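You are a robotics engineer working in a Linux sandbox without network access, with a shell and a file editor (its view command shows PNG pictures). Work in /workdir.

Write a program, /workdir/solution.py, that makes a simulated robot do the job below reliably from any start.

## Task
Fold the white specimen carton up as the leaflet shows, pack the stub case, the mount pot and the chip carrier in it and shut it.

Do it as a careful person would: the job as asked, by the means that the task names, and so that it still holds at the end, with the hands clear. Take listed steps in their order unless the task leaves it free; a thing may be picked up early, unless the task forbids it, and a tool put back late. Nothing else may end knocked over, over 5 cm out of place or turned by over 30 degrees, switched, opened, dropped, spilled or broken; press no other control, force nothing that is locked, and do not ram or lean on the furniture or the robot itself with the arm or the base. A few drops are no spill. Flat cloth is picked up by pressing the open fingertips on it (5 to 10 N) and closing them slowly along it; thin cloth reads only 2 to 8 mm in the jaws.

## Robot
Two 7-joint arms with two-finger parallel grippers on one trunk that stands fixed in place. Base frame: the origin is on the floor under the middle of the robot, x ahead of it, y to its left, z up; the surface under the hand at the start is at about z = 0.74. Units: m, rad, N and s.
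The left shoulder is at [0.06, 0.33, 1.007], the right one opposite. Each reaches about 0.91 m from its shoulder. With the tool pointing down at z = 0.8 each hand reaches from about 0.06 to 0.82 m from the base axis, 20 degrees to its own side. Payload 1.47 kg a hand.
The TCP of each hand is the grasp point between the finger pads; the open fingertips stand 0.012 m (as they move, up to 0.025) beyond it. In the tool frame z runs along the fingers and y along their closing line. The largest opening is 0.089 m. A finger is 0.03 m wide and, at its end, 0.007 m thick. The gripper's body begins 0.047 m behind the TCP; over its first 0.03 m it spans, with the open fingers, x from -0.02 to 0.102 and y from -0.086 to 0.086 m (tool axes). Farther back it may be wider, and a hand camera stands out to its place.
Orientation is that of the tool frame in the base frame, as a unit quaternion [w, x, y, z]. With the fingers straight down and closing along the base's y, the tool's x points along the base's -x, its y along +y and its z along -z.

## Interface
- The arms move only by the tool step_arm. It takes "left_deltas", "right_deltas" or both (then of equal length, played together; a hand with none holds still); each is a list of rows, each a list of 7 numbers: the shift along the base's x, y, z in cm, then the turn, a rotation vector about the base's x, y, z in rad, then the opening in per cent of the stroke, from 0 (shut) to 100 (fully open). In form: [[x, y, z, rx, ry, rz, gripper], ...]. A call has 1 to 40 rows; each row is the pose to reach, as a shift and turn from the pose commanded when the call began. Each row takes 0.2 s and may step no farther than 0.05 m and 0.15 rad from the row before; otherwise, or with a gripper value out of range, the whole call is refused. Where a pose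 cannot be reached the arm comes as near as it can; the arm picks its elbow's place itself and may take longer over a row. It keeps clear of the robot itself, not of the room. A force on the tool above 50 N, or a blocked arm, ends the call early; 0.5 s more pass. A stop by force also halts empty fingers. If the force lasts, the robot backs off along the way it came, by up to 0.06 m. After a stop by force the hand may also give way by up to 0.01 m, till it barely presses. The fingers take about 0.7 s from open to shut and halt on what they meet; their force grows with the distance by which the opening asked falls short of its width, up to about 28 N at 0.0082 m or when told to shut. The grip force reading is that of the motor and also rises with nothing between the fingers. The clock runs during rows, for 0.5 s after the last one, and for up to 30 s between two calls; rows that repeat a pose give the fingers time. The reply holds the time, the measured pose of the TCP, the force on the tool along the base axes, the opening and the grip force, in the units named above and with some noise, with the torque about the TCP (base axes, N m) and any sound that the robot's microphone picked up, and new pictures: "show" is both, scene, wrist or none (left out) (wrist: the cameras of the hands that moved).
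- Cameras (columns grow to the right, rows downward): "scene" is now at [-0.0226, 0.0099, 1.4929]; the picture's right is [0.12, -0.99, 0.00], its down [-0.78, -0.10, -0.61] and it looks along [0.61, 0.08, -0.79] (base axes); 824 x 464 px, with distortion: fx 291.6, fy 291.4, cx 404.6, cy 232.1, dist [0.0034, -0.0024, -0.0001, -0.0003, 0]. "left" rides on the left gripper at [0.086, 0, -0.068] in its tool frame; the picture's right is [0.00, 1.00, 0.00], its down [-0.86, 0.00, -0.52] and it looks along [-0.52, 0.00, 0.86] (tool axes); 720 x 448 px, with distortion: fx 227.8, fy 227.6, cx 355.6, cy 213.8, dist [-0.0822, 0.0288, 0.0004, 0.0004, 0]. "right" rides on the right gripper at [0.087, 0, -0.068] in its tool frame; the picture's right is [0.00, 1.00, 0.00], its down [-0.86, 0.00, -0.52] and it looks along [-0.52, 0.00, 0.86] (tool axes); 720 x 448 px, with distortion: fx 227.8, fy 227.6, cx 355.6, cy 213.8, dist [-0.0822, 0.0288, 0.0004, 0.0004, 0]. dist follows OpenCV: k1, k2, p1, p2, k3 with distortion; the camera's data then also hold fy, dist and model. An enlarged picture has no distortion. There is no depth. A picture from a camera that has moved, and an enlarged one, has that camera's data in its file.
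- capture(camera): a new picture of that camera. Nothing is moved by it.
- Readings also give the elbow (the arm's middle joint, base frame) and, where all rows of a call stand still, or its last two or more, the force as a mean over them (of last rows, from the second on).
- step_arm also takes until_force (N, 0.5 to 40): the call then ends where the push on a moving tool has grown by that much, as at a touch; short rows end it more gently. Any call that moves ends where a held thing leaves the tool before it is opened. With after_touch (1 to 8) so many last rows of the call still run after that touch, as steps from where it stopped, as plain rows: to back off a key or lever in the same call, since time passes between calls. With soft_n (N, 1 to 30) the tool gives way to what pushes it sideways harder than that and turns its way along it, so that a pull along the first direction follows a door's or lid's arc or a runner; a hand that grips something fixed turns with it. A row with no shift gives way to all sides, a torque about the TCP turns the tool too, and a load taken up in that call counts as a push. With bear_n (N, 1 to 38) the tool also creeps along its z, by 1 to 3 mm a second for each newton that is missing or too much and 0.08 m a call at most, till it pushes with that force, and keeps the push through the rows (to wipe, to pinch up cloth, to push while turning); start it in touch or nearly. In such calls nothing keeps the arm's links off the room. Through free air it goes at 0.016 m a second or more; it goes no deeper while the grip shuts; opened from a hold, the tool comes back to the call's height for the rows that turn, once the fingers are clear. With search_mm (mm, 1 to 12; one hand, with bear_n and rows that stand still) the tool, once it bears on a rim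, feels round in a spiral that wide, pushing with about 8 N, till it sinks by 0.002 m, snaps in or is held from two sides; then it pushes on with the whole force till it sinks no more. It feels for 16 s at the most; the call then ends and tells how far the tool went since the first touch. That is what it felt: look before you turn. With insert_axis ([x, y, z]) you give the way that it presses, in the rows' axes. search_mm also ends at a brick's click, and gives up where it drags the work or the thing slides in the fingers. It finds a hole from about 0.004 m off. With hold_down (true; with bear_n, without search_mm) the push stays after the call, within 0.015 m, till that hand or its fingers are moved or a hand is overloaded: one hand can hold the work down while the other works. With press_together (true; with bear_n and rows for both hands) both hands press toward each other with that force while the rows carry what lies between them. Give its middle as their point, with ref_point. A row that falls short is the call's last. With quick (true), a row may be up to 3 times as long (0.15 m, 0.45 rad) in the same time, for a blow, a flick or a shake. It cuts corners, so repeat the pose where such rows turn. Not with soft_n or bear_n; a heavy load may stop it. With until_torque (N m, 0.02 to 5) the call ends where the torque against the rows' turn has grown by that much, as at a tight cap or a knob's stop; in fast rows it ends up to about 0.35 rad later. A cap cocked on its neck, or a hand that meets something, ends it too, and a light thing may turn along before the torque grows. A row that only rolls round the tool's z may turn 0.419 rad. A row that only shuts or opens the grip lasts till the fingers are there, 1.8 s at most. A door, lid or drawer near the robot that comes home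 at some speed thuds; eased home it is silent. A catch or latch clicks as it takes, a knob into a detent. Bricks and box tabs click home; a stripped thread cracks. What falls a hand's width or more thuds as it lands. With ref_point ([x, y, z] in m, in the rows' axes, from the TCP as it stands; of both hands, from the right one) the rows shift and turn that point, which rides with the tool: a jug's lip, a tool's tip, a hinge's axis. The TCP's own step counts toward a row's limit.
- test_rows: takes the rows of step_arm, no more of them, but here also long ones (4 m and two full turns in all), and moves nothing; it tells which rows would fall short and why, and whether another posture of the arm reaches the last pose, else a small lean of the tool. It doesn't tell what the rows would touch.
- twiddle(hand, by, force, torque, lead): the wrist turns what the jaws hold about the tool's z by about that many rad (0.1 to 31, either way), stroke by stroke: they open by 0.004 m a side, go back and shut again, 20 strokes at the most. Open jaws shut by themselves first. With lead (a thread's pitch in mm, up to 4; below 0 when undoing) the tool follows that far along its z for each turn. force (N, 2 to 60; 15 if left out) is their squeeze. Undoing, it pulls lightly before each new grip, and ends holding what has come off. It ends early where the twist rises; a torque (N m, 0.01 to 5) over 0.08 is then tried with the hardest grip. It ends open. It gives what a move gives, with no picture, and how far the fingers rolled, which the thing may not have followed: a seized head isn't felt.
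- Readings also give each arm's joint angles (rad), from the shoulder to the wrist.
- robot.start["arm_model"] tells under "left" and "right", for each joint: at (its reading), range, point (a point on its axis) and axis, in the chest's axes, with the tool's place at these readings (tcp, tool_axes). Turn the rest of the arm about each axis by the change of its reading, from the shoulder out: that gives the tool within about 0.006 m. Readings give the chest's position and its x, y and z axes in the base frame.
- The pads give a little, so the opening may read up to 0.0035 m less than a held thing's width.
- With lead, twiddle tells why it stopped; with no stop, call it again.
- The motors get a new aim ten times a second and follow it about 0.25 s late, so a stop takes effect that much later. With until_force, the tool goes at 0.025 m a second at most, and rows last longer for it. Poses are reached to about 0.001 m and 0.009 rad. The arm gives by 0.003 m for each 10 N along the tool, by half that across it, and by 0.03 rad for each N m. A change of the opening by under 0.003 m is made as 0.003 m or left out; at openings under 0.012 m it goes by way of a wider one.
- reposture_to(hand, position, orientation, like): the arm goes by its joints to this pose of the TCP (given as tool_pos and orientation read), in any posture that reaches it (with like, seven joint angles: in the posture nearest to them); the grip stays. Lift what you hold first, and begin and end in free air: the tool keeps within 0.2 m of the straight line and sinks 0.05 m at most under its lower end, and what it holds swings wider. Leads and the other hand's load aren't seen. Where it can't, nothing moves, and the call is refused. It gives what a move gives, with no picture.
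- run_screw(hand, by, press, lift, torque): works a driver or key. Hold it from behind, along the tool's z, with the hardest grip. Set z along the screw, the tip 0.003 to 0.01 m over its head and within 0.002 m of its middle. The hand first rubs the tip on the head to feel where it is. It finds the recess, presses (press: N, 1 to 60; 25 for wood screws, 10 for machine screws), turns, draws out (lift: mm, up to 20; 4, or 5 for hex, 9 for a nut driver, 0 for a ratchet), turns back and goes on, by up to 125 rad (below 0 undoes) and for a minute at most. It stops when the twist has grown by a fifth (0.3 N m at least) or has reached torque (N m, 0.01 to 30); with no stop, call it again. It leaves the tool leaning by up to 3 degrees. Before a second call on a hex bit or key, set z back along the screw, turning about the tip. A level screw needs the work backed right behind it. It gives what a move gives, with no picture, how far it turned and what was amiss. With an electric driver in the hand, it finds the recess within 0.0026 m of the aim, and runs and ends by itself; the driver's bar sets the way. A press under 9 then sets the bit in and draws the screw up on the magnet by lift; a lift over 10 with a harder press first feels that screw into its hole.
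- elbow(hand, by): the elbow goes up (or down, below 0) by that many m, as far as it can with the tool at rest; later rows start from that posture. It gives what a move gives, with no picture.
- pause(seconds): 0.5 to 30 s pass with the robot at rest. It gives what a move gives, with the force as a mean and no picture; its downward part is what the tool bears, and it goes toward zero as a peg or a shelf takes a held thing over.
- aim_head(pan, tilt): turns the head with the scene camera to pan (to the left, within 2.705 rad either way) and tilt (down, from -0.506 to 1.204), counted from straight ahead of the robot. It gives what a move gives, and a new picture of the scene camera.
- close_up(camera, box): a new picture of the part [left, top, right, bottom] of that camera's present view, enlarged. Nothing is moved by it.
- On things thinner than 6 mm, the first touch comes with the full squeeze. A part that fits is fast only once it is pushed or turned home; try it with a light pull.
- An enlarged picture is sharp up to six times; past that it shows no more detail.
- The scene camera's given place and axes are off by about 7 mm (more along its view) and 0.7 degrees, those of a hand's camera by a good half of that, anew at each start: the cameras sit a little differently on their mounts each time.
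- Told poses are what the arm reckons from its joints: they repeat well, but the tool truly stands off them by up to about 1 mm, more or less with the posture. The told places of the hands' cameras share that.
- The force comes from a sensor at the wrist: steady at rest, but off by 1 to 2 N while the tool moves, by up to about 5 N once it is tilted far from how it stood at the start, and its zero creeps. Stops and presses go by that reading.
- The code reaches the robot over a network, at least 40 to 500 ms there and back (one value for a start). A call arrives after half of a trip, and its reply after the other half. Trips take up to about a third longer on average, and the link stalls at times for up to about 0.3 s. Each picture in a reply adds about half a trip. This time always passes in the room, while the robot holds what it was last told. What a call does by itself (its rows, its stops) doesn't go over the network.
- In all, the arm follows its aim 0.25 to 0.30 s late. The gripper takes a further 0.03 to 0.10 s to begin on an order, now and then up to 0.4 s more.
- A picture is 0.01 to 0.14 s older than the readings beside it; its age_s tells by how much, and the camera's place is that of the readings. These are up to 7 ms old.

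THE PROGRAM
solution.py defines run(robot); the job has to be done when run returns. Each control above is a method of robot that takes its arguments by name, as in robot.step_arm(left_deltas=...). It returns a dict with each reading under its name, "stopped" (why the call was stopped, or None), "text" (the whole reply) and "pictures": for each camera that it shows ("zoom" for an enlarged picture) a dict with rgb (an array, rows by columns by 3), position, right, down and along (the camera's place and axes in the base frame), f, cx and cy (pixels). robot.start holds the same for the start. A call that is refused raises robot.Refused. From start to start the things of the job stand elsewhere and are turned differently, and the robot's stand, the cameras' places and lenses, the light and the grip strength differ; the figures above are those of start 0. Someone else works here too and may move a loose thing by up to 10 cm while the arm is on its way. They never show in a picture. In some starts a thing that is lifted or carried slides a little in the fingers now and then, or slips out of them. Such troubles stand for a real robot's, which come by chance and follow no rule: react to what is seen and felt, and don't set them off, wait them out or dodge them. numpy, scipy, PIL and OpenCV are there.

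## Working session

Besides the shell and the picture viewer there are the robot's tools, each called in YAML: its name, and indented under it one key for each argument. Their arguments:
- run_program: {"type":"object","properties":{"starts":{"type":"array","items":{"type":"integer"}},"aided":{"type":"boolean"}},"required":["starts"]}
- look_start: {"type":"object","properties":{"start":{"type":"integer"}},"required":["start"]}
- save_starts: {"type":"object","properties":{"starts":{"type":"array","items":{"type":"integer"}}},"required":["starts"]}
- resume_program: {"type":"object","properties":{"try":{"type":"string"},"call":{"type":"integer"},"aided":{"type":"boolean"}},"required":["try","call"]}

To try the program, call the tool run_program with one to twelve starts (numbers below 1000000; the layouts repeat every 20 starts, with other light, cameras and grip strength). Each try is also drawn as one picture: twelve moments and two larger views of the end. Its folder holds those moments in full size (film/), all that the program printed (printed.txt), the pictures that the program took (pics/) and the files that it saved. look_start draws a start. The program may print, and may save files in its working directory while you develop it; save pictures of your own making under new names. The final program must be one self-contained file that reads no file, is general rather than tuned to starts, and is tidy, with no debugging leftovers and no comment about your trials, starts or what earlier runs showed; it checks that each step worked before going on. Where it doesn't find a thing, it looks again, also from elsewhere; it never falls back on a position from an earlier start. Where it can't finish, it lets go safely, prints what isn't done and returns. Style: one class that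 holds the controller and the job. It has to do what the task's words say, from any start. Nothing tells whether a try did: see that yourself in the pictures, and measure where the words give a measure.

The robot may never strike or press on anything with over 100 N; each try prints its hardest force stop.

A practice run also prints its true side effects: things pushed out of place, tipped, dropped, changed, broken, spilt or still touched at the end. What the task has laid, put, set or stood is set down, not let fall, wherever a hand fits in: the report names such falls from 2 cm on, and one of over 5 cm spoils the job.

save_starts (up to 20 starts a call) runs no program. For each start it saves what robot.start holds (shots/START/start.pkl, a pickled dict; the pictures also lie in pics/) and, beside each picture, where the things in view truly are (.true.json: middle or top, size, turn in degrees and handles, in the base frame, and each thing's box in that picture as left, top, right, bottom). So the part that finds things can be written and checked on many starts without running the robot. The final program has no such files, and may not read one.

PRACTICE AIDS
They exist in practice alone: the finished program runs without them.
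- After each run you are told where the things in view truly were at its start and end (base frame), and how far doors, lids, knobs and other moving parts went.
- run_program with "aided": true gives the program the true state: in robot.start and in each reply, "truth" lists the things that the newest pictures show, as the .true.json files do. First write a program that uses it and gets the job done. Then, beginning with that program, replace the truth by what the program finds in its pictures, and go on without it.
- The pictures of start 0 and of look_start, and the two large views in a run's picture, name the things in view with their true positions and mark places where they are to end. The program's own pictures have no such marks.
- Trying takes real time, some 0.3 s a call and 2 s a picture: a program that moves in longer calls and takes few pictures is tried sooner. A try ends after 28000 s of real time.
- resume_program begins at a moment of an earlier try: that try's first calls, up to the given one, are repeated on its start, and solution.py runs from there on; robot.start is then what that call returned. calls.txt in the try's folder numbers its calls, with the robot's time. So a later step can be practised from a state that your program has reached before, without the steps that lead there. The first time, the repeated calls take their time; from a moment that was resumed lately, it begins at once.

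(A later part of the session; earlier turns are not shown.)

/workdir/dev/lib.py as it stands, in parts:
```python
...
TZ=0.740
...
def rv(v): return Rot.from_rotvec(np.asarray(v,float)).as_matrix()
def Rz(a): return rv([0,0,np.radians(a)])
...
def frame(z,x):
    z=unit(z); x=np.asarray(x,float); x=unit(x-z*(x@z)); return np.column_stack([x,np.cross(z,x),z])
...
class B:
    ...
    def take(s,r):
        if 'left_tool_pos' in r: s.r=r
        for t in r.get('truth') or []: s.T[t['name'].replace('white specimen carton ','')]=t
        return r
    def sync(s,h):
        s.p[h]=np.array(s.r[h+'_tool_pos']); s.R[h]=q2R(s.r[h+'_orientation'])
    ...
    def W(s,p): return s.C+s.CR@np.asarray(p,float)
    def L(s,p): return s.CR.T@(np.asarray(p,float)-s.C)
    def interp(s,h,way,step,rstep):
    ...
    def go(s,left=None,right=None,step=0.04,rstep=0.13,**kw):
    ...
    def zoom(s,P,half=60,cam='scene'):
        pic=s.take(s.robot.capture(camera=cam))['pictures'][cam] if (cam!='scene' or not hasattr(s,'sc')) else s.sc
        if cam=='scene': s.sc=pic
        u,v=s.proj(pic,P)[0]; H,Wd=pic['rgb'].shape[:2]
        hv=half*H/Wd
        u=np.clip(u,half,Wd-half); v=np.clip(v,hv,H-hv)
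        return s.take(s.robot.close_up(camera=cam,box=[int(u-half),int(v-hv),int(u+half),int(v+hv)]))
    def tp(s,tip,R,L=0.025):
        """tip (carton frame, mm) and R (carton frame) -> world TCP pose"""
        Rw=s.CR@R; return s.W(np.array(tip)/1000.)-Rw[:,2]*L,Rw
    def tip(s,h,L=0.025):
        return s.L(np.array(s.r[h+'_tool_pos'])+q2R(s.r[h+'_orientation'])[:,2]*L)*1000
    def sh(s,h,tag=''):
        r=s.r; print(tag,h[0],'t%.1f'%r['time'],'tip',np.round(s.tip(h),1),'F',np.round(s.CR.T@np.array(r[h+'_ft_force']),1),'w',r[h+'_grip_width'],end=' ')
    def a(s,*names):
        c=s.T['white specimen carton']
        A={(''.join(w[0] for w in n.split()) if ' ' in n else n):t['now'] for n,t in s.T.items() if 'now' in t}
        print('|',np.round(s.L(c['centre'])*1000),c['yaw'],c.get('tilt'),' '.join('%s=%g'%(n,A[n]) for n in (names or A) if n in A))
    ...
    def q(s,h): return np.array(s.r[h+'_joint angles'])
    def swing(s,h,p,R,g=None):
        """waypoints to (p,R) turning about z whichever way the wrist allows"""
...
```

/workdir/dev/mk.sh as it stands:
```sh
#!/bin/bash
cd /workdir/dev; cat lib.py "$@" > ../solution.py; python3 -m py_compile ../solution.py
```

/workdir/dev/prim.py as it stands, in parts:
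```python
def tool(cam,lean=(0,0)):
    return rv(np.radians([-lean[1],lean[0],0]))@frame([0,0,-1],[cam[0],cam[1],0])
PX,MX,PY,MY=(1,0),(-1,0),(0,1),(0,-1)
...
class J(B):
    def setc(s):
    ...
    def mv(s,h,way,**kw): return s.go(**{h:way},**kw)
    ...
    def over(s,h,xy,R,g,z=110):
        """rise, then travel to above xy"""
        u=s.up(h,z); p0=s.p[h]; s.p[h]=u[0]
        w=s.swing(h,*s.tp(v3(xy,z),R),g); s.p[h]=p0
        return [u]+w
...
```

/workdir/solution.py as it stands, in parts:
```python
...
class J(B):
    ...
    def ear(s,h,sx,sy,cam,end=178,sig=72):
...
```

View /workdir/start0/pics/000_scene.png

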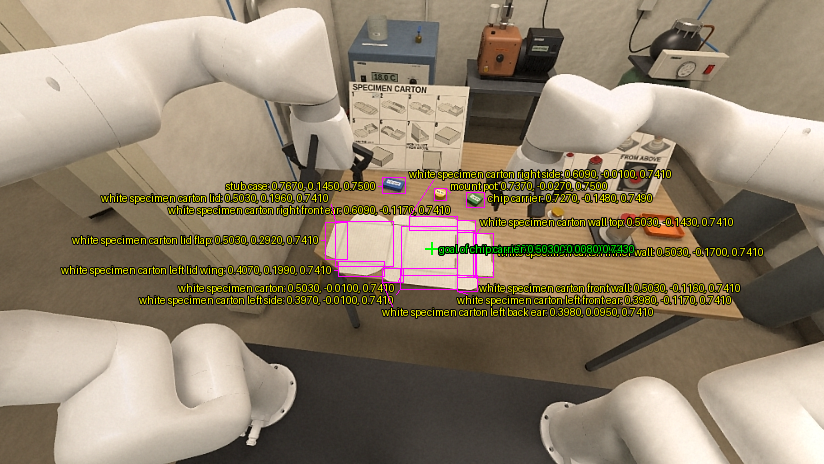

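```bash
cd /workdir; ls runs; ls runs/001_start0 runs/001_start0/pics runs/002_start0/pics runs/003_start0/pics; cat runs/017_start0/printed.txt; cat runs/017_start0/calls.txt | cut -c1-150; ls pics; cat shots/0/pics/000_scene.true.json | python3 -c "
import json,sys
d=json.load(sys.stdin)
for t in (d if isinstance(d,list) else d.get('things',d)): print(t)
"
```

```text
002_start0
003_start0
004_start0
005_start0
006_start0
007_start0
008_start0
009_start0
010_start0
011_start0
012_start0
013_start0
014_start0
015_start0
016_start0
017_start0
runs/002_start0/pics:
000_left.json
000_left.png
000_right.json
000_right.png
000_scene.json
000_scene.png
001_zoom.json
001_zoom.png
002_zoom.json
002_zoom.png
003_zoom.json
003_zoom.png

runs/003_start0/pics:
000_left.json
000_left.png
000_right.json
000_right.png
000_scene.json
000_scene.png
001_zoom.json
001_zoom.png
002_zoom.json
002_zoom.png
003_zoom.json
003_zoom.png
004_zoom.json
004_zoom.png
005_zoom.json
005_zoom.png
  lift rs z0 0.4 [48.1  0.3] [10.9  1.9] th10 r47.1 N11.5; th26 r46.9 N10.1; th37 r47.0 N9.0; th51 r47.4 N8.8; | [-0. -2.  1.] 0.0 0 rs=21.5
  bend r t31.7 tip [59.8 -6.1 30.1] F [5.2 0.3 1.2] w 0.0 | [-0. -3.  1.] 0.0 0 rs=134.9
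   rest| [-0. -3.  1.] 0.0 0 rs=62.8
  off left 0.0134 []
  off left 0.0136 []
  lift ls z0 -3.0 [46.4 -3.4] [6.9 4.5] th9 r43.4 N6.5; th26 r42.7 N6.4; th38 r43.4 N5.7; th51 r44.3 N6.8; | [ 5. -1.  1.] -1.0 0 ls=18.9
  off right 0.046 ['right hand out of reach, approached as far as the arm can: row 17 (row 17: the arm would meet the other arm; short by 0.007 m and 0.0 rad)']
Traceback (most recent call last):
  File "solution.py", line 240, in run
    b.sides(); b.ears()
    ~~~~~~~^^
  File "solution.py", line 230, in sides
    s.bend('right',(sx*81.5,-5),(sx,0),49,tool(PY),18,140,name=nm)
    ~~~~~~^^^^^^^^^^^^^^^^^^^^^^^^^^^^^^^^^^^^^^^^^^^^^^^^^^^^^^^^
  File "solution.py", line 204, in bend
    s.mv(h,[P(r+17,25),P(r+17,2.5)]+[P(*at(t)) for t in np.r_[np.arange(a0,a1,6),a1,a1]],step=0.01)
    ~~~~^^^^^^^^^^^^^^^^^^^^^^^^^^^^^^^^^^^^^^^^^^^^^^^^^^^^^^^^^^^^^^^^^^^^^^^^^^^^^^^^^^^^^^^^^^^
  File "solution.py", line 153, in mv
    def mv(s,h,way,**kw): return s.go(**{h:way},**kw)
                                 ~~~~^^^^^^^^^^^^^^^^
  File "solution.py", line 87, in go
    if 'out of reach' in r['text']: raise RuntimeError('reach '+str(s.extra(r)))
                                    ^^^^^^^^^^^^^^^^^^^^^^^^^^^^^^^^^^^^^^^^^^^^
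RuntimeError: reach ['right hand out of reach, approached as far as the arm can: row 17 (row 17: the arm would meet the other arm; short by 0.007 m and 0.0 rad)']
1 5.0 s step_arm
2 6.4 s step_arm
3 8.0 s step_arm
4 9.5 s step_arm
5 11.7 s step_arm
6 13.2 s step_arm
7 15.3 s step_arm
8 16.5 s step_arm
9 18.2 s step_arm
10 19.9 s step_arm
11 21.6 s step_arm
12 23.3 s step_arm
13 25.2 s step_arm
14 31.7 s step_arm
15 34.4 s step_arm
16 36.7 s step_arm
17 39.3 s step_arm
18 40.9 s step_arm
19 42.1 s step_arm
20 43.6 s step_arm
21 45.0 s step_arm
22 46.5 s step_arm
23 48.6 s step_arm
24 49.9 s step_arm
25 51.6 s step_arm
26 53.3 s step_arm
27 55.0 s step_arm
28 56.8 s step_arm
29 58.6 s step_arm
30 63.0 s step_arm
{'name': 'white specimen carton', 'centre': [0.503, -0.01, 0.741], 'size': [0.163, 0.163, 0.003], 'yaw': 0.0, 'tilt': 0, 'foot_top_z': [0.74, 0.743], 'box': [401, 226, 457, 275]}
{'name': 'stub case', 'centre': [0.767, 0.145, 0.75], 'size': [0.072, 0.044, 0.02], 'yaw': -102.0, 'tilt': 0, 'foot_top_z': [0.74, 0.76], 'box': [382, 177, 405, 193]}
{'name': 'white specimen carton inside', 'top': [0.503, -0.008, 0.743], 'size': [0.136, 0.126], 'yaw': 0.0}
{'name': 'mount pot', 'centre': [0.737, -0.027, 0.75], 'size': [0.042, 0.042, 0.021], 'yaw': -111.0, 'tilt': 0, 'foot_top_z': [0.74, 0.761], 'box': [434, 188, 446, 200]}
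{'name': 'chip carrier', 'centre': [0.727, -0.148, 0.749], 'size': [0.044, 0.044, 0.018], 'yaw': 54.0, 'tilt': 0, 'foot_top_z': [0.74, 0.758], 'box': [466, 192, 484, 207]}
{'name': 'white specimen carton inner wall', 'centre': [0.503, -0.17, 0.741], 'handles': [[0.503, -0.186, 0.741]], 'moves': 'turns', 'axis': [-1.0, 0.0, 0.0], 'pivot': [0.503, -0.146, 0.741], 'now': 0.0, 'shut_open': [90.0, 0.0], 'box': [475, 233, 493, 277]}
{'name': 'white specimen carton wall top', 'centre': [0.503, -0.143, 0.741], 'moves': 'turns', 'axis': [-1.0, 0.0, 0.0], 'pivot': [0.503, -0.14, 0.741], 'now': 0.0, 'shut_open': [90.0, 0.0], 'box': [473, 233, 476, 276]}
{'name': 'white specimen carton front wall', 'centre': [0.503, -0.116, 0.741], 'moves': 'turns', 'axis': [-1.0, 0.0, 0.0], 'pivot': [0.503, -0.092, 0.741], 'now': -0.0, 'shut_open': [90.0, 0.0], 'box': [457, 230, 475, 277]}
{'name': 'white specimen carton left front ear', 'centre': [0.398, -0.117, 0.741], 'handles': [[0.407, -0.14, 0.741]], 'moves': 'turns', 'axis': [-1.0, 0.0, 0.0], 'pivot': [0.397, -0.088, 0.741], 'now': -0.0, 'shut_open': [90.0, 0.0], 'box': [457, 275, 477, 291]}
{'name': 'white specimen carton right front ear', 'centre': [0.609, -0.117, 0.741], 'handles': [[0.604, -0.14, 0.741]], 'moves': 'turns', 'axis': [-1.0, 0.0, 0.0], 'pivot': [0.609, -0.088, 0.741], 'now': -0.0, 'shut_open': [90.0, 0.0], 'box': [457, 220, 475, 232]}
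{'name': 'white specimen carton left side', 'centre': [0.397, -0.01, 0.741], 'moves': 'turns', 'axis': [0.0, 1.0, 0.0], 'pivot': [0.422, -0.01, 0.741], 'now': -0.0, 'shut_open': [90.0, 0.0], 'box': [400, 268, 457, 289]}
{'name': 'white specimen carton right side', 'centre': [0.609, -0.01, 0.741], 'moves': 'turns', 'axis': [0.0, -1.0, 0.0], 'pivot': [0.585, -0.01, 0.741], 'now': -0.0, 'shut_open': [90.0, 0.0], 'box': [409, 216, 457, 230]}
{'name': 'white specimen carton left lid wing', 'centre': [0.407, 0.199, 0.741], 'handles': [[0.394, 0.21, 0.741]], 'moves': 'turns', 'axis': [0.0, 1.0, 0.0], 'pivot': [0.426, 0.196, 0.741], 'now': 0.0, 'shut_open': [90.0, 0.0], 'box': [338, 261, 384, 276]}
{'name': 'white specimen carton lid', 'centre': [0.503, 0.196, 0.741], 'moves': 'turns', 'axis': [1.0, 0.0, 0.0], 'pivot': [0.503, 0.12, 0.741], 'now': 0.0, 'shut_open': [90.0, 0.0], 'box': [335, 221, 393, 266]}
{'name': 'white specimen carton left back ear', 'centre': [0.398, 0.095, 0.741], 'handles': [[0.407, 0.116, 0.741]], 'moves': 'turns', 'axis': [1.0, 0.0, 0.0], 'pivot': [0.397, 0.068, 0.741], 'now': 0.0, 'shut_open': [90.0, 0.0], 'box': [382, 268, 403, 282]}
{'name': 'white specimen carton lid flap', 'centre': [0.503, 0.292, 0.741], 'handles': [[0.503, 0.305, 0.741]], 'moves': 'turns', 'axis': [1.0, 0.0, 0.0], 'pivot': [0.503, 0.273, 0.741], 'now': -0.0, 'shut_open': [90.0, 0.0], 'box': [325, 222, 347, 259]}ls: cannot access 'runs/001_start0': No such file or directory
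ls: cannot access 'runs/001_start0/pics': No such file or directory
```

```bash
cd /workdir; cat dev/mont.py; ls runs/003_start0 runs/017_start0 runs/017_start0/film; python3 -c "
from PIL import Image
import glob
for f in sorted(glob.glob('runs/00[23]_start0/pics/*zoom.png')): print(f,Image.open(f).size)"
```

```text
import sys,glob
from PIL import Image,ImageDraw
def mont(fs,out,cols=2,w=800):
    ims=[Image.open(f).convert('RGB') for f in fs]
    h=int(w*0.58)
    rows=(len(ims)+cols-1)//cols
    W=Image.new('RGB',(cols*w,rows*h))
    for i,(f,im) in enumerate(zip(fs,ims)):
        k=min(w/im.width,h/im.height); im=im.resize((int(im.width*k),int(im.height*k)),Image.LANCZOS)
        ImageDraw.Draw(im).text((4,4),'/'.join(f.split('/')[-3::2]),fill=(255,255,0))
        W.paste(im,((i%cols)*w,(i//cols)*h))
    W.save(out)
if __name__=='__main__':
    cols=int(sys.argv[1]); w=int(sys.argv[2]); mont(sys.argv[3:],'/tmp/m.png',cols,w)
runs/003_start0:
calls.txt
film
film.png
pics
printed.txt
solution.py

runs/017_start0:
calls.txt
film
film.png
pics
printed.txt
solution.py

runs/017_start0/film:
00_0s.png
01_5s.png
02_12s.png
03_18s.png
04_23s.png
05_32s.png
06_37s.png
07_42s.png
08_49s.png
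09_55s.png
10_63s.png
11_63s.png
runs/002_start0/pics/001_zoom.png (824, 460)
runs/002_start0/pics/002_zoom.png (824, 460)
runs/002_start0/pics/003_zoom.png (720, 450)
runs/003_start0/pics/001_zoom.png (824, 460)
runs/003_start0/pics/002_zoom.png (824, 460)
runs/003_start0/pics/003_zoom.png (824, 460)
runs/003_start0/pics/004_zoom.png (824, 460)
runs/003_start0/pics/005_zoom.png (824, 460)
```

View /workdir/runs/002_start0/pics/001_zoom.png

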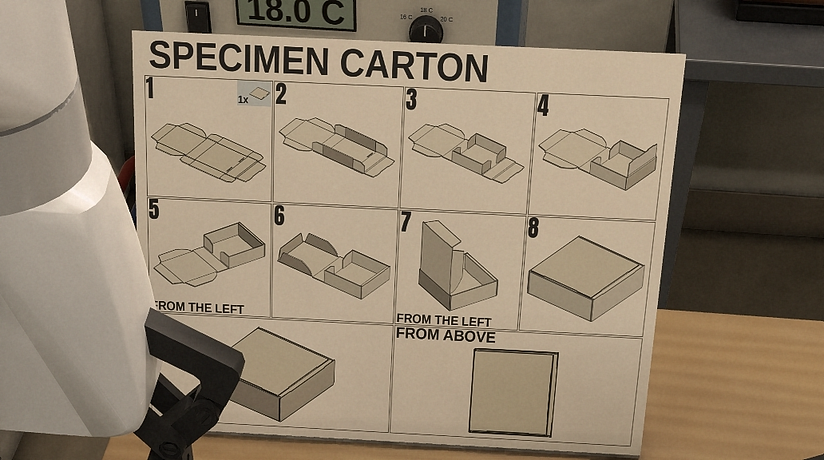

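View /workdir/runs/017_start0/film.png

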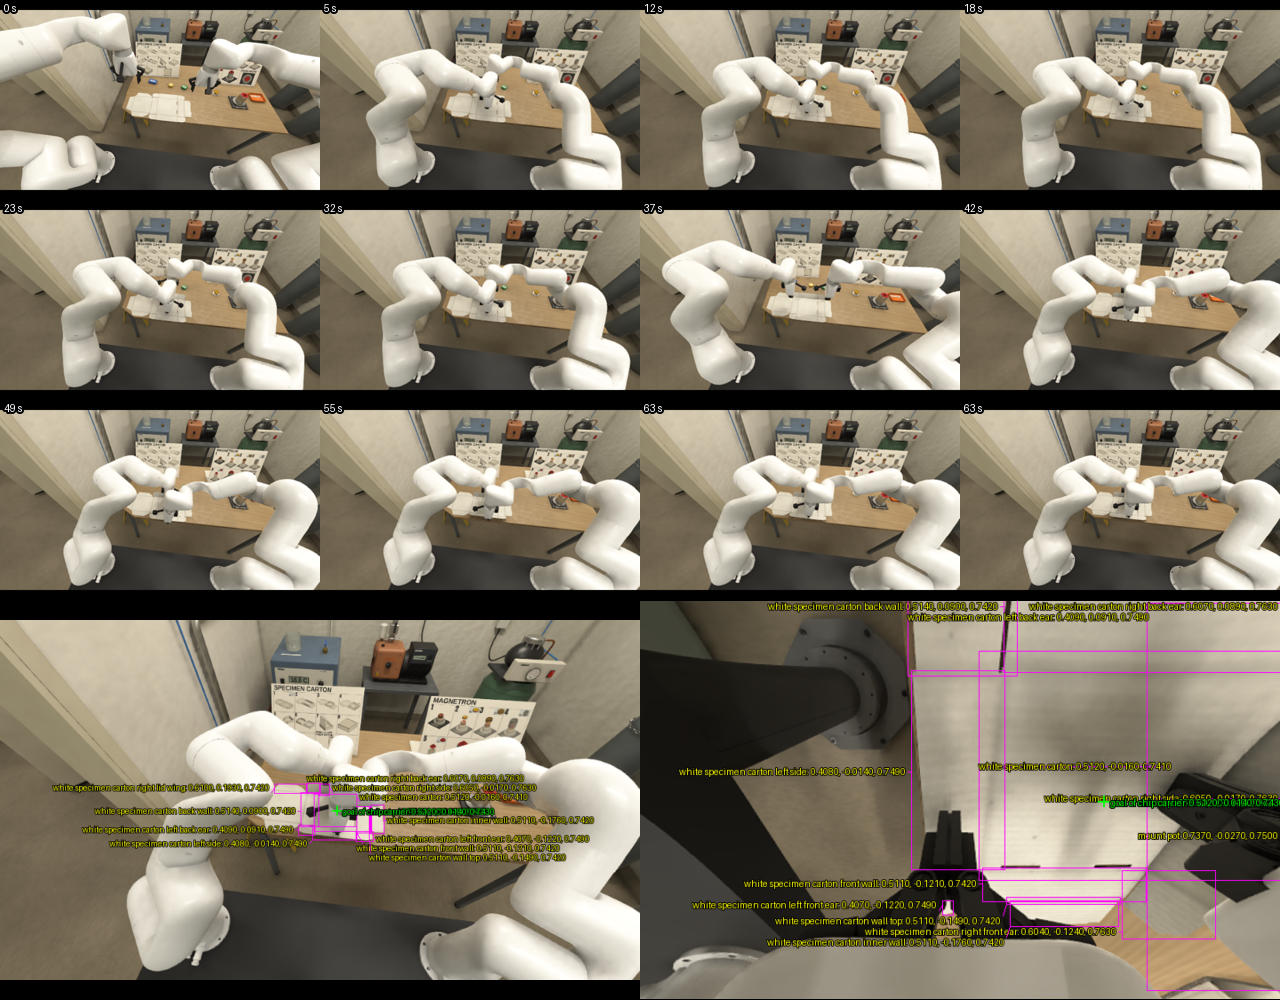

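```bash
cd /workdir/dev
cat > e9.py <<'E'
def run(robot):
    b=J(robot); b.setc()
    H={'right':1,'left':-1}; Rr={'right':tool(PY),'left':tool(MY)}
    def both(f,**kw): return b.go(**{h:[b.tp([sx*x,0,z[h] if isinstance(z,dict) else z],Rr[h]) for x,z in f] for h,sx in H.items()},**kw)
    def rep(tag):
        b.sh('left',tag); b.sh('right'); b.a('ls','rs')
    b.go(**{h:b.over(h,(sx*141,0),Rr[h],0,80)+[b.tp([sx*141,0,8],Rr[h])] for h,sx in H.items()}); rep('above')
    z0={}
    for h,sx in H.items():
        r=b.mv(h,[b.tp([sx*141,0,-3],Rr[h])],until_force=2); z0[h]=b.tip(h)[2]
    print(r['text'])
    zc={h:max(z0[h]-1.5,-3) for h in H}
    both([(141,zc),(137,zc),(134,zc)],step=0.002); rep('edge')
    mid=(b.p['left']-b.p['right'])/2
    r=b.go(**{h:[(None,None)]*5 for h in H},bear_n=16,press_together=True,ref_point=list(map(float,mid))); rep('pressed')
    print(r['text'])
    for k in range(3):
        r=b.go(**{h:[(b.p[h]+[0,0,0.012],None)] for h in H},step=0.001,bear_n=16,press_together=True,ref_point=list(map(float,mid))); rep('rise')
    both([(150,40)]); rep('rest')
E
./mk.sh prim.py e9.py
```

```text
(no output)
```

run_program:
  starts: [0]
  aided: true

```text
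start 0: the program ran to its end; ended at 22 s after 9 calls; force stops 0; side effects: none; picture: runs/018_start0/film.png
truly, at the start (base frame, m): white specimen carton middle [0.503, -0.01, 0.741], turned 0.0 degrees; stub case middle [0.767, 0.145, 0.75], turned -102.0 degrees; white specimen carton inside top [0.503, -0.008, 0.743], turned 0.0 degrees; mount pot middle [0.737, -0.027, 0.75], turned -111.0 degrees; chip carrier middle [0.727, -0.148, 0.749], turned 54.0 degrees; white specimen carton inner wall middle [0.503, -0.17, 0.741], turned to 0.0 degrees (shut 90.0, open 0.0); white specimen carton wall top middle [0.503, -0.143, 0.741], turned to 0.0 degrees (shut 90.0, open 0.0); white specimen carton front wall middle [0.503, -0.116, 0.741], turned to -0.0 degrees (shut 90.0, open 0.0); white specimen carton left front ear middle [0.398, -0.117, 0.741], turned to -0.0 degrees (shut 90.0, open 0.0); white specimen carton right front ear middle [0.609, -0.117, 0.741], turned to -0.0 degrees (shut 90.0, open 0.0); white specimen carton left side middle [0.397, -0.01, 0.741], turned to -0.0 degrees (shut 90.0, open 0.0); white specimen carton right side middle [0.609, -0.01, 0.741], turned to -0.0 degrees (shut 90.0, open 0.0); white specimen carton left lid wing middle [0.407, 0.199, 0.741], turned to 0.0 degrees (shut 90.0, open 0.0); white specimen carton lid middle [0.503, 0.196, 0.741], turned to 0.0 degrees (shut 90.0, open 0.0); white specimen carton left back ear middle [0.398, 0.095, 0.741], turned to 0.0 degrees (shut 90.0, open 0.0); white specimen carton lid flap middle [0.503, 0.292, 0.741], turned to -0.0 degrees (shut 90.0, open 0.0)
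truly, at the end (base frame, m): white specimen carton middle [0.505, -0.006, 0.742], turned 3.0 degrees; stub case middle [0.767, 0.145, 0.75], turned -102.0 degrees; white specimen carton inside top [0.505, -0.005, 0.743], turned 3.0 degrees; mount pot middle [0.737, -0.027, 0.75], turned -111.0 degrees; chip carrier middle [0.727, -0.148, 0.749], turned 54.0 degrees; white specimen carton right side middle [0.61, -0.001, 0.742], turned to 1.0 degrees (shut 90.0, open 0.0); white specimen carton left side middle [0.399, -0.011, 0.742], turned to 0.9 degrees (shut 90.0, open 0.0); white specimen carton right front ear middle [0.615, -0.109, 0.742], turned to -0.1 degrees (shut 90.0, open 0.0); white specimen carton left back ear middle [0.394, 0.094, 0.742], turned to 0.4 degrees (shut 90.0, open 0.0); white specimen carton right back ear middle [0.605, 0.104, 0.742], turned to 0.8 degrees (shut 90.0, open 0.0); white specimen carton left front ear middle [0.404, -0.119, 0.742], turned to -0.0 degrees (shut 90.0, open 0.0); white specimen carton front wall middle [0.51, -0.112, 0.742], turned to -0.0 degrees (shut 90.0, open 0.0); white specimen carton back wall middle [0.5, 0.099, 0.742], turned to 0.1 degrees (shut 90.0, open 0.0); white specimen carton wall top middle [0.511, -0.139, 0.742], turned to -0.0 degrees (shut 90.0, open 0.0); white specimen carton inner wall middle [0.512, -0.166, 0.742], turned to 0.0 degrees (shut 90.0, open 0.0); white specimen carton left lid wing middle [0.399, 0.198, 0.742], turned to 0.0 degrees (shut 90.0, open 0.0)
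truly, parts that move: white specimen carton inner wall turns from 90 (shut) to 0 (open) degrees: 0 at the start, 0 to 0 on the way, 0 at the end; white specimen carton wall top turns from 90 (shut) to 0 (open) degrees: 0 at the start, 0 to 0 on the way, -0 at the end; white specimen carton front wall turns from 90 (shut) to 0 (open) degrees: -0 at the start, -0 to -0 on the way, -0 at the end; white specimen carton left front ear turns from 90 (shut) to 0 (open) degrees: -0 at the start, -0 to -0 on the way, -0 at the end; white specimen carton right front ear turns from 90 (shut) to 0 (open) degrees: -0 at the start, -0.1 to -0 on the way, -0.1 at the end; white specimen carton left side turns from 90 (shut) to 0 (open) degrees: -0 at the start, -0 to 1.3 on the way, 0.9 at the end; white specimen carton right side turns from 90 (shut) to 0 (open) degrees: -0 at the start, -0 to 3.7 on the way, 1 at the end; white specimen carton left lid wing turns from 90 (shut) to 0 (open) degrees: 0 at the start, 0 to 0 on the way, 0 at the end
tool_pos: [0.6436, -0.0096, 0.7653]
right_orientation: [-0.001, 0.708, 0.706, -0.001]
right_ft_force: [-0.2, -0.2, 0.4]
right_ft_torque: [0.0, -0.03, 0.01]
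right_grip_width: 0.0
right_finger_force: 22.6
right_joint angles: [3.061, -1.239, -2.068, 1.194, -1.056, 1.267, -0.62]
right_elbow: [0.348, -0.3069, 1.0791]
left joints allow a turn about the tool's z of: [3.142, -4.538]
chest position: [-0.0002, -0.0001, 1.007]
chest axes: [[1.0, 0.0, 0.0], [0.0, 1.0, 0.0], [0.0, 0.0, 1.0]]
head pan, tilt: [0.124, 0.909]
edge l t9.0 tip [-135.2    0.4   -3. ] F [-2.5  0.4  0.2] w 0.0  r t9.0 tip [136.8  -0.7   0.2] F [2.  0.3 2.4] w 0.0 | [1. 0. 2.] 0.0 0 ls=-0 rs=-0
pressed l t10.9 tip [-134.6   -0.5   -3. ] F [-16.2   1.3   5.9] w 0.0  r t10.9 tip [135.2  -4.7   0.7] F [14.8  0.4  0. ] w 0.0 | [ 1. -2.  2.] -1.0 0 ls=-0 rs=0
time: 10.9
left_tool_pos: [0.3691, -0.0104, 0.762]
left_orientation: [-0.006, -0.704, 0.71, 0.006]
left_ft_force: [-16.2, 1.3, 5.9]
left_mean force: [-13.53, 1.1, 4.91]
left_ft_torque: [-0.05, 0.24, -0.01]
left_grip_width: 0.0
left_finger_force: 22.0
left_joint angles: [0.915, 0.34, -0.082, 2.271, 0.077, 0.546, -0.808]
left_elbow: [0.1529, 0.216, 1.2659]
right_tool_pos: [0.6379, -0.0149, 0.7657]
right_orientation: [0.008, 0.711, 0.703, 0.008]
right_ft_force: [14.8, 0.4, 0.0]
right_mean force: [12.51, 0.35, 0.31]
right_ft_torque: [0.01, -0.33, -0.01]
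right_grip_width: 0.0
right_finger_force: 22.7
right_joint angles: [3.016, -1.211, -2.065, 1.283, -1.079, 1.227, -0.576]
right_elbow: [0.3471, -0.32, 1.0871]
left joints allow a turn about the tool's z of: [2.967, -4.538]
right joints allow a turn about the tool's z of: [3.665, -2.443]
chest position: [-0.0003, -0.0001, 1.007]
chest axes: [[1.0, 0.0, 0.0001], [0.0, 1.0, 0.0], [-0.0001, 0.0, 1.0]]
head pan, tilt: [0.124, 0.909]
rise l t14.2 tip [-134.6    0.7    5.1] F [-16.1   0.2  -0.7] w 0.0  r t14.2 tip [134.6  -6.1  13.1] F [15.9 -0.5 -0.3] w 0.0 | [ 1. -2. 11.] -1.0 1 ls=0.4 rs=2.7
rise l t17.6 tip [-135.     0.5   16.9] F [-16.    0.3  -0.8] w 0.0  r t17.6 tip [134.5  -6.   25.2] F [16.4 -0.4  0.1] w 0.0 | [ 1. -2. 22.] -1.0 1 ls=0.9 rs=3.2
rise l t20.9 tip [-134.9    0.5   28.3] F [-15.9   0.5  -0.6] w 0.0  r t20.9 tip [134.3  -5.6  36.8] F [16.  -0.5  0.2] w 0.0 | [ 1. -2. 33.] -1.0 1 ls=1.3 rs=3.7
  off left 0.0107 []
  off right 0.0096 []
rest l t22.0 tip [-139.7   -0.3   44.4] F [-0.2  0.1 -0.3] w 0.0  r t22.0 tip [141.1   4.5  38.4] F [ 0.1 -0.2 -0.3] w 0.0 | [2. 4. 2.] 3.0 0 ls=0.9 rs=1
```

```bash
cd /workdir/dev
cat > prim.py <<'E'
def tool(cam,lean=(0,0)):
    return rv(np.radians([-lean[1],lean[0],0]))@frame([0,0,-1],[cam[0],cam[1],0])
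PX,MX,PY,MY=(1,0),(-1,0),(0,1),(0,-1)
def v3(a,z=0): return np.array([a[0],a[1],z],float)
def Lw(w): return 0.025-0.012*(w/89.)**2
UP=np.array([0,0,1.])
OTH={'left':'right','right':'left'}; SG={'left':1,'right':-1}; CAM={'left':MY,'right':PY}
def fl(v): return [float(x) for x in v]
class J(B):
    def setc(s):
        c=s.T['white specimen carton']; yaw=np.radians(c['yaw'])
        K={'front wall':(0,-81.7),'back wall':(0,81.7),'left side':(-81.5,0),'right side':(81.5,0)}
        A=[(0,0)];Q=[c['centre'][:2]]
        fresh={t['name'].replace('white specimen carton ','') for t in s.r.get('truth') or []}
        for n,k in K.items():
            if n in fresh: A.append(k);Q.append(s.T[n]['pivot'][:2])
        A=np.array(A)/1000;Q=np.array(Q)
        if len(A)>2:
            a=A-A.mean(0);q=Q-Q.mean(0); y2=np.arctan2((a[:,0]*q[:,1]-a[:,1]*q[:,0]).sum(),(a*q).sum())
            yaw=np.clip(y2,yaw-0.0087,yaw+0.0087)
        s.CR=Rz(np.degrees(yaw)); s.C=v3(Q.mean(0)-s.CR[:2,:2]@A.mean(0),TZ)
    def F(s,h): return s.CR.T@np.array(s.r[h+'_ft_force'])
    def mv(s,h,way,**kw): return s.go(**{h:way},**kw)
    def P(s,tip,R,w=0):
        p,Rw=s.tp(tip,R,Lw(w)); return p,Rw,w/0.89
    def clear(s,h,dz=0.03):
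        s.mv(h,[(s.p[h]+[0,0,dz],None)],step=0.015); s.sync(h)
    def over(s,h,xy,R,w=0,z=100):
        p=s.p[h].copy(); p[2]=max(p[2],TZ+z/1000+0.025); p0=s.p[h]; s.p[h]=p
        way=s.swing(h,*s.P(v3(xy,z),R,w)); s.p[h]=p0
        return [(p,None,None)]+way
    def hold(s,h,xy,R,w=0,n=30,bias=(0,0),z=3):
        s.mv(h,[s.P(v3(xy,z+12),R,w)]); f0=s.F(h)
        s.mv(h,[s.P(v3(xy,z-6),R,w)],until_force=2)
        kw=dict(bear_n=n,hold_down=True,insert_axis=[0,0,-1])
        s.mv(h,[(None,None)]*4,**kw); f=s.F(h)-f0; print('  hold',f.round(1),end=' ')
        d=s.CR@v3(f[:2]+np.array(bias))/1500
        s.mv(h,[(s.p[h]+d,None)]+[(None,None)]*2,step=0.002,**kw); print((s.F(h)-f0).round(1),end=' '); s.a('x'); s.setc()
    def lift(s,h,H,u,r,R,top=50,N=14,name=''):
        H=v3(H);u=v3(u)
        P=lambda a,z:s.P(H+u*(a+6)+UP*z,R)
        def now():
            t=s.tip(h)-H; f=s.F(h)-f0; return np.array([t@u-6,t[2]]),np.array([f@u,f[2]])
        s.mv(h,[P(r+4,8)]); f0=s.F(h)
        s.mv(h,[P(r+4,-2)],until_force=2); z0=now()[0][1]
        zc=z0-2.5 if z0>-1.5 else -2
        s.mv(h,[P(r+4,zc),P(r-2,zc)],step=0.0025)
        kw=dict(bear_n=N,insert_axis=fl(-s.CR@u))
        s.mv(h,[(None,None)]*3,**kw)
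        p,f=now(); print('  lift',name,'z0 %.1f'%z0,p.round(1),f.round(1),end=' ')
        s.mv(h,[(s.p[h]+UP*r*np.sin(np.radians(top))/1000,None)],step=0.00105,**kw)
        p,f=now(); print(p.round(1),f.round(1),end=' '); s.a(name)
        s.mv(h,[(s.p[h]+s.CR@u*0.03,None)],step=0.01); s.sync(h)
    def bend(s,h,H,u,r,R,a0,a1,name='',back=True):
        H=v3(H);u=v3(u)
        P=lambda a,z:s.P(H+u*a+UP*z,R)
        def at(t):
            a=np.radians(t); rho=np.interp(t,[90,135],[r-20,r-9])
            z=max(2,r*np.sin(a)-19) if t<=90 else 1.5+rho*np.sin(a)-1.5*np.cos(a)
            rr=np.linspace(0,r,200); x=rr*np.cos(a)+1.5*np.sin(a); hh=1.5+rr*np.sin(a)-1.5*np.cos(a)-z
            if t>135: return rho*np.cos(a)+6,z
            return np.max(np.where(hh>=0,x+np.interp(hh,[0,8.9,9,42,50,58],[6,6,13,13,19,33]),-99)),z
        s.mv(h,[P(r+17,25),P(r+17,2.5)]+[P(*at(t)) for t in np.r_[np.arange(a0,a1,6),a1,a1]],step=0.01)
        s.sh(h,'  bend'); s.a(name)
        if back:
            if back>1: s.take(s.robot.pause(seconds=back)); s.sh(h,'  held'); s.a(name)
            s.mv(h,[P(*at(t)) for t in np.arange(a1,60,-12)]+[P(at(70)[0]+10,60)],step=0.02); print('   rest',end=''); s.a(name)
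    def pair(s,far,Y,hx,r,names,a1,back=(1,1)):
        for i,sx in enumerate((1,-1)):
            h=far if sx>0 else OTH[far]; o=OTH[h]; Ro=tool(CAM[o],(0,25*SG[o])); hold=(-sx*(hx-32),Y)
            s.go(**{o:s.over(o,hold,Ro,0,80),h:s.over(h,(sx*(hx+r+10),Y),tool(CAM[h]),0,80)})
            s.hold(o,hold,Ro,bias=(sx*4,0))
            s.lift(h,(sx*hx,Y),(sx,0),r,tool(CAM[h]),name=names[i])
            s.bend(h,(sx*hx,Y),(sx,0),r,tool(CAM[h]),18,a1,name=names[i],back=back[i])
            s.clear(o); s.setc()
E
cat > e10.py <<'E'
def run(robot):
    b=J(robot); b.setc()
    b.pair('right',0,81.5,49,('rs','ls'),146,back=(25,1))
    b.go(left=b.over('left',(0,250),tool(MY),0,150),right=b.over('right',(0,-200),tool(PY),0,150)); b.a()
E
./mk.sh prim.py e10.py
```

```text
(no output)
```

run_program:
  starts: [0]
  aided: true

```text
start 0: the program ran to its end; ended at 103 s after 30 calls; force stops 0; side effects: none; picture: runs/019_start0/film.png
truly, at the start (base frame, m): white specimen carton middle [0.503, -0.01, 0.741], turned 0.0 degrees; stub case middle [0.767, 0.145, 0.75], turned -102.0 degrees; white specimen carton inside top [0.503, -0.008, 0.743], turned 0.0 degrees; mount pot middle [0.737, -0.027, 0.75], turned -111.0 degrees; chip carrier middle [0.727, -0.148, 0.749], turned 54.0 degrees; white specimen carton inner wall middle [0.503, -0.17, 0.741], turned to 0.0 degrees (shut 90.0, open 0.0); white specimen carton wall top middle [0.503, -0.143, 0.741], turned to 0.0 degrees (shut 90.0, open 0.0); white specimen carton front wall middle [0.503, -0.116, 0.741], turned to -0.0 degrees (shut 90.0, open 0.0); white specimen carton left front ear middle [0.398, -0.117, 0.741], turned to -0.0 degrees (shut 90.0, open 0.0); white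 specimen carton right front ear middle [0.609, -0.117, 0.741], turned to -0.0 degrees (shut 90.0, open 0.0); white specimen carton left side middle [0.397, -0.01, 0.741], turned to -0.0 degrees (shut 90.0, open 0.0); white specimen carton right side middle [0.609, -0.01, 0.741], turned to -0.0 degrees (shut 90.0, open 0.0); white specimen carton left lid wing middle [0.407, 0.199, 0.741], turned to 0.0 degrees (shut 90.0, open 0.0); white specimen carton lid middle [0.503, 0.196, 0.741], turned to 0.0 degrees (shut 90.0, open 0.0); white specimen carton left back ear middle [0.398, 0.095, 0.741], turned to 0.0 degrees (shut 90.0, open 0.0); white specimen carton lid flap middle [0.503, 0.292, 0.741], turned to -0.0 degrees (shut 90.0, open 0.0)
truly, at the end (base frame, m): white specimen carton middle [0.496, -0.013, 0.742], turned -2.0 degrees; stub case middle [0.767, 0.145, 0.75], turned -102.0 degrees; white specimen carton inside top [0.496, -0.011, 0.743], turned -2.0 degrees; mount pot middle [0.737, -0.027, 0.75], turned -111.0 degrees; chip carrier middle [0.727, -0.148, 0.749], turned 54.0 degrees; white specimen carton inner wall middle [0.491, -0.173, 0.742], turned to -0.0 degrees (shut 90.0, open 0.0); white specimen carton lid middle [0.501, 0.193, 0.741], turned to 0.0 degrees (shut 90.0, open 0.0); white specimen carton lid flap middle [0.504, 0.289, 0.741], turned to -0.0 degrees (shut 90.0, open 0.0); white specimen carton wall top middle [0.492, -0.146, 0.742], turned to -0.0 degrees (shut 90.0, open 0.0); white specimen carton front wall middle [0.493, -0.119, 0.742], turned to 0.0 degrees (shut 90.0, open 0.0); white specimen carton right front ear middle [0.584, -0.123, 0.763], turned to -0.8 degrees (shut 90.0, open 0.0); white specimen carton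 left front ear middle [0.398, -0.118, 0.762], turned to -0.8 degrees (shut 90.0, open 0.0); white specimen carton right lid wing middle [0.597, 0.194, 0.742], turned to 0.0 degrees (shut 90.0, open 0.0); white specimen carton left lid wing middle [0.406, 0.199, 0.742], turned to 0.0 degrees (shut 90.0, open 0.0); white specimen carton back wall middle [0.498, 0.093, 0.742], turned to -0.0 degrees (shut 90.0, open 0.0); white specimen carton right back ear middle [0.59, 0.09, 0.763], turned to -0.9 degrees (shut 90.0, open 0.0)
truly, parts that move: white specimen carton inner wall turns from 90 (shut) to 0 (open) degrees: 0 at the start, 0 to 0 on the way, -0 at the end; white specimen carton wall top turns from 90 (shut) to 0 (open) degrees: 0 at the start, 0 to 0 on the way, -0 at the end; white specimen carton front wall turns from 90 (shut) to 0 (open) degrees: -0 at the start, -0 to -0 on the way, 0 at the end; white specimen carton left front ear turns from 90 (shut) to 0 (open) degrees: -0 at the start, -9.1 to -0 on the way, -0.8 at the end; white specimen carton right front ear turns from 90 (shut) to 0 (open) degrees: -0 at the start, -5.6 to -0 on the way, -0.8 at the end; white specimen carton left side turns from 90 (shut) to 0 (open) degrees: -0 at the start, -0 to 139.3 on the way, 58 at the end; white specimen carton right side turns from 90 (shut) to 0 (open) degrees: -0 at the start, -0 to 137.2 on the way, 65.8 at the end; white specimen carton left lid wing turns from 90 (shut) to 0 (open) degrees: 0 at the start, 0 to 0 on the way, 0 at the end
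  hold [-9.9  7.6 32.3] [-3.2  0.3 29.9] | [ 2. -1.  1.] 0.0 0 
  lift rs z0 0.6 [46.9  0.2] [11.9  0.3] [26.2 39.1] [8.4 3.9] | [-2. -1.  1.] -1.0 0 rs=54.1
  bend r t33.5 tip [58.3  0.1 28.6] F [4.8 0.2 3.8] w 0.0 | [-2. -1.  1.] -1.0 0 rs=136.3
  held r t59.3 tip [57.8  0.2 28.2] F [ 4.7 -0.1  3.7] w 0.0 | [-2. -1.  1.] -1.0 0 rs=137.2
   rest| [-2. -1.  1.] -1.0 0 rs=65.6
  off left 0.0204 []
  hold [-8.5 -9.  29.7] [ 7.3  4.2 29.5] | [1. 1. 1.] -1.0 0 
  lift ls z0 -1.2 [48.  -2.8] [13.   5.7] [28.3 34.9] [8.6 4.4] | [-0. -0.  1.] -1.0 0 ls=54.6
  bend l t95.2 tip [-57.1  -0.5  26.7] F [-6.9  1.2  4.9] w 0.0 | [-0. -0.  1.] -1.0 0 ls=139.3
   rest| [-0. -0.  1.] -1.0 0 ls=58
  off right 0.0268 []
| [ 0. -0.  2.] -2.0 0 iw=-0 wt=-0 fw=0 lfe=-0.8 rfe=-0.8 ls=58 rs=65.8 llw=0 lid=0 lbe=-0.8 lf=-0 bw=-0 rbe=-0.9 rlw=0
```

```bash
cd /workdir/dev
python3 - <<'E'
s=open('prim.py').read()
s=s.replace("def clear(s,h,dz=0.03):","def clear(s,h,dz=0.055):")
s+='''    def ear(s,h,sx,sy,sig=62,wend=7):
        a=np.radians(sig); er=np.array([sx*np.cos(a),0,np.sin(a)]); en=np.array([-sx*np.sin(a),0,np.cos(a)])
        O=np.array([sx*81.5,sy*78,1.5]); R=tool(CAM[h],(sx*(90-sig),0)); Y=np.array([0,sy,0.])
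        def G(n0,y,no,r=22):
            return s.P(O+en*(n0+no)/2+Y*y+er*r,R,max(0,n0-no))
        def E(e):
            t=np.radians(e); d=np.array([np.sin(t),np.cos(t)]); m=np.array([-np.cos(t),np.sin(t)])
            C=np.array([(0,15),(0,-15),(6,15),(6,-15),(13,8),(13,-8)],float)
            p=d*np.interp(e,[0,90,175],[36,30,33]); p=p+m*(1.5-(C@m).min())
            return G(p[0],p[1],min(p[0],-10))
        nm=('l' if sx<0 else 'r'); e_=nm+('fe' if sy<0 else 'be')
        st=G(-21,36,-21,75)
        s.mv(h,s.over(h,s.L(st[0])[:2]*1000,R,0,110)+[st,G(-21,36,-21)]+[E(e) for e in range(0,61,10)],step=0.03); s.sh(h,'  ear'); s.a(nm+'s',e_)
        s.mv(h,[E(e) for e in range(70,161,10)]); s.sh(h,'  ear'); s.a(nm+'s',e_)
        s.mv(h,[G(14,-33,-8),G(10,-33,-5),G(wend-1.5,-33,-1.5)]+[(None,None)]*3); s.sh(h,'  pinch'); print(s.r[h+'_finger_force'],end=''); s.a(nm+'s',e_)
        s.mv(h,[G(14,-33,-5),G(24,-33,-8),G(36,-28,-8),G(45,-20,-8),G(50,-5,-8),G(50,12,-8),G(50,12,-8,85)],step=0.02); print('   rest',end='');s.a(nm+'s',e_)
    def ears(s):
        for h,sy,Yh in(('right',-1,200),('left',1,-160)):
            o=OTH[h]
            s.go(**{o:s.over(o,(0,Yh),tool(CAM[o]),89,100),h:s.over(h,(0,sy*150),tool(CAM[h]),0,110)})
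            s.hold(o,(0,Yh),tool(CAM[o]),89,n=20)
            for sx in(1,-1): s.ear(h,sx,sy)
            s.clear(o); s.setc()
'''
open('prim.py','w').write(s)
E
cat > e11.py <<'E'
def run(robot):
    b=J(robot); b.setc()
    b.ears()
    b.go(left=b.over('left',(0,250),tool(MY),0,150),right=b.over('right',(0,-250),tool(PY),0,150)); b.a()
    b.zoom(b.W([0,0,0.02]),60)
E
./mk.sh prim.py e11.py
```

```text
(no output)
```

resume_program:
  try: "019_start0"
  call: 30
  aided: true

```text
start 0: the program crashed; ended at 114 s after 6 calls; force stops 0; side effects: post box lid is still touched; picture: runs/020_start0/film.png
truly, at the start (base frame, m): white specimen carton middle [0.503, -0.01, 0.741], turned 0.0 degrees; stub case middle [0.767, 0.145, 0.75], turned -102.0 degrees; white specimen carton inside top [0.503, -0.008, 0.743], turned 0.0 degrees; mount pot middle [0.737, -0.027, 0.75], turned -111.0 degrees; chip carrier middle [0.727, -0.148, 0.749], turned 54.0 degrees; white specimen carton inner wall middle [0.503, -0.17, 0.741], turned to 0.0 degrees (shut 90.0, open 0.0); white specimen carton wall top middle [0.503, -0.143, 0.741], turned to 0.0 degrees (shut 90.0, open 0.0); white specimen carton front wall middle [0.503, -0.116, 0.741], turned to -0.0 degrees (shut 90.0, open 0.0); white specimen carton left front ear middle [0.398, -0.117, 0.741], turned to -0.0 degrees (shut 90.0, open 0.0); white specimen carton right front ear middle [0.609, -0.117, 0.741], turned to -0.0 degrees (shut 90.0, open 0.0); white specimen carton left side middle [0.397, -0.01, 0.741], turned to -0.0 degrees (shut 90.0, open 0.0); white specimen carton right side middle [0.609, -0.01, 0.741], turned to -0.0 degrees (shut 90.0, open 0.0); white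 specimen carton left lid wing middle [0.407, 0.199, 0.741], turned to 0.0 degrees (shut 90.0, open 0.0); white specimen carton lid middle [0.503, 0.196, 0.741], turned to 0.0 degrees (shut 90.0, open 0.0); white specimen carton left back ear middle [0.398, 0.095, 0.741], turned to 0.0 degrees (shut 90.0, open 0.0); white specimen carton lid flap middle [0.503, 0.292, 0.741], turned to -0.0 degrees (shut 90.0, open 0.0)
truly, at the end (base frame, m): white specimen carton middle [0.496, -0.013, 0.742], turned -2.0 degrees; stub case middle [0.767, 0.145, 0.75], turned -102.0 degrees; white specimen carton inside top [0.496, -0.011, 0.743], turned -2.0 degrees; mount pot middle [0.737, -0.027, 0.75], turned -111.0 degrees; chip carrier middle [0.727, -0.148, 0.749], turned 54.0 degrees; white specimen carton lid middle [0.501, 0.193, 0.741], turned to 0.0 degrees (shut 90.0, open 0.0); white specimen carton back wall middle [0.499, 0.093, 0.741], turned to -0.0 degrees (shut 90.0, open 0.0); white specimen carton right lid wing middle [0.597, 0.194, 0.741], turned to 0.0 degrees (shut 90.0, open 0.0); white specimen carton left lid wing middle [0.406, 0.199, 0.741], turned to 0.0 degrees (shut 90.0, open 0.0); white specimen carton lid flap middle [0.504, 0.289, 0.741], turned to 0.0 degrees (shut 90.0, open 0.0); white specimen carton right front ear middle [0.584, -0.123, 0.763], turned to -0.8 degrees (shut 90.0, open 0.0); white specimen carton right back ear middle [0.59, 0.09, 0.763], turned to -0.9 degrees (shut 90.0, open 0.0); white specimen carton left back ear middle [0.404, 0.095, 0.762], turned to -0.8 degrees (shut 90.0, open 0.0); white specimen carton right side middle [0.587, -0.015, 0.764], turned to 65.8 degrees (shut 90.0, open 0.0); white specimen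 carton wall top middle [0.492, -0.146, 0.742], turned to -0.0 degrees (shut 90.0, open 0.0); white specimen carton front wall middle [0.493, -0.119, 0.742], turned to 0.0 degrees (shut 90.0, open 0.0)
truly, parts that move: white specimen carton inner wall turns from 90 (shut) to 0 (open) degrees: 0 at the start, 0 to 0 on the way, -0 at the end; white specimen carton wall top turns from 90 (shut) to 0 (open) degrees: 0 at the start, 0 to 0 on the way, -0 at the end; white specimen carton front wall turns from 90 (shut) to 0 (open) degrees: -0 at the start, -0 to -0 on the way, 0 at the end; white specimen carton left front ear turns from 90 (shut) to 0 (open) degrees: -0 at the start, -9.1 to -0 on the way, -0.8 at the end; white specimen carton right front ear turns from 90 (shut) to 0 (open) degrees: -0 at the start, -5.6 to -0 on the way, -0.8 at the end; white specimen carton left side turns from 90 (shut) to 0 (open) degrees: -0 at the start, -0 to 139.3 on the way, 58 at the end; white specimen carton right side turns from 90 (shut) to 0 (open) degrees: -0 at the start, -0 to 137.2 on the way, 65.8 at the end; white specimen carton left lid wing turns from 90 (shut) to 0 (open) degrees: 0 at the start, 0 to 0 on the way, 0 at the end
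  hold [-7.2  2.4 19.7] [-2.6  0.8 20.5] | [ 0. -0.  2.] -2.0 0 
  off right 0.0968 ['right hand out of reach, approached as far as the arm can: row 10 (row 10: joint 1 at its end (1 is at the shoulder); short by 0.005 m and 0.017 rad)']
Traceback (most recent call last):
  File "solution.py", line 235, in run
    b.ears()
    ~~~~~~^^
  File "solution.py", line 231, in ears
    for sx in(1,-1): s.ear(h,sx,sy)
                     ~~~~~^^^^^^^^^
  File "solution.py", line 222, in ear
    s.mv(h,s.over(h,s.L(st[0])[:2]*1000,R,0,110)+[st,G(-21,36,-21)]+[E(e) for e in range(0,61,10)],step=0.03); s.sh(h,'  ear'); s.a(nm+'s',e_)
    ~~~~^^^^^^^^^^^^^^^^^^^^^^^^^^^^^^^^^^^^^^^^^^^^^^^^^^^^^^^^^^^^^^^^^^^^^^^^^^^^^^^^^^^^^^^^^^^^^^^^^^^^^
  File "solution.py", line 157, in mv
    def mv(s,h,way,**kw): return s.go(**{h:way},**kw)
                                 ~~~~^^^^^^^^^^^^^^^^
  File "solution.py", line 87, in go
    if 'out of reach' in r['text']: raise RuntimeError('reach '+str(s.extra(r)))
                                    ^^^^^^^^^^^^^^^^^^^^^^^^^^^^^^^^^^^^^^^^^^^^
RuntimeError: reach ['right hand out of reach, approached as far as the arm can: row 10 (row 10: joint 1 at its end (1 is at the shoulder); short by 0.005 m and 0.017 rad)']
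```

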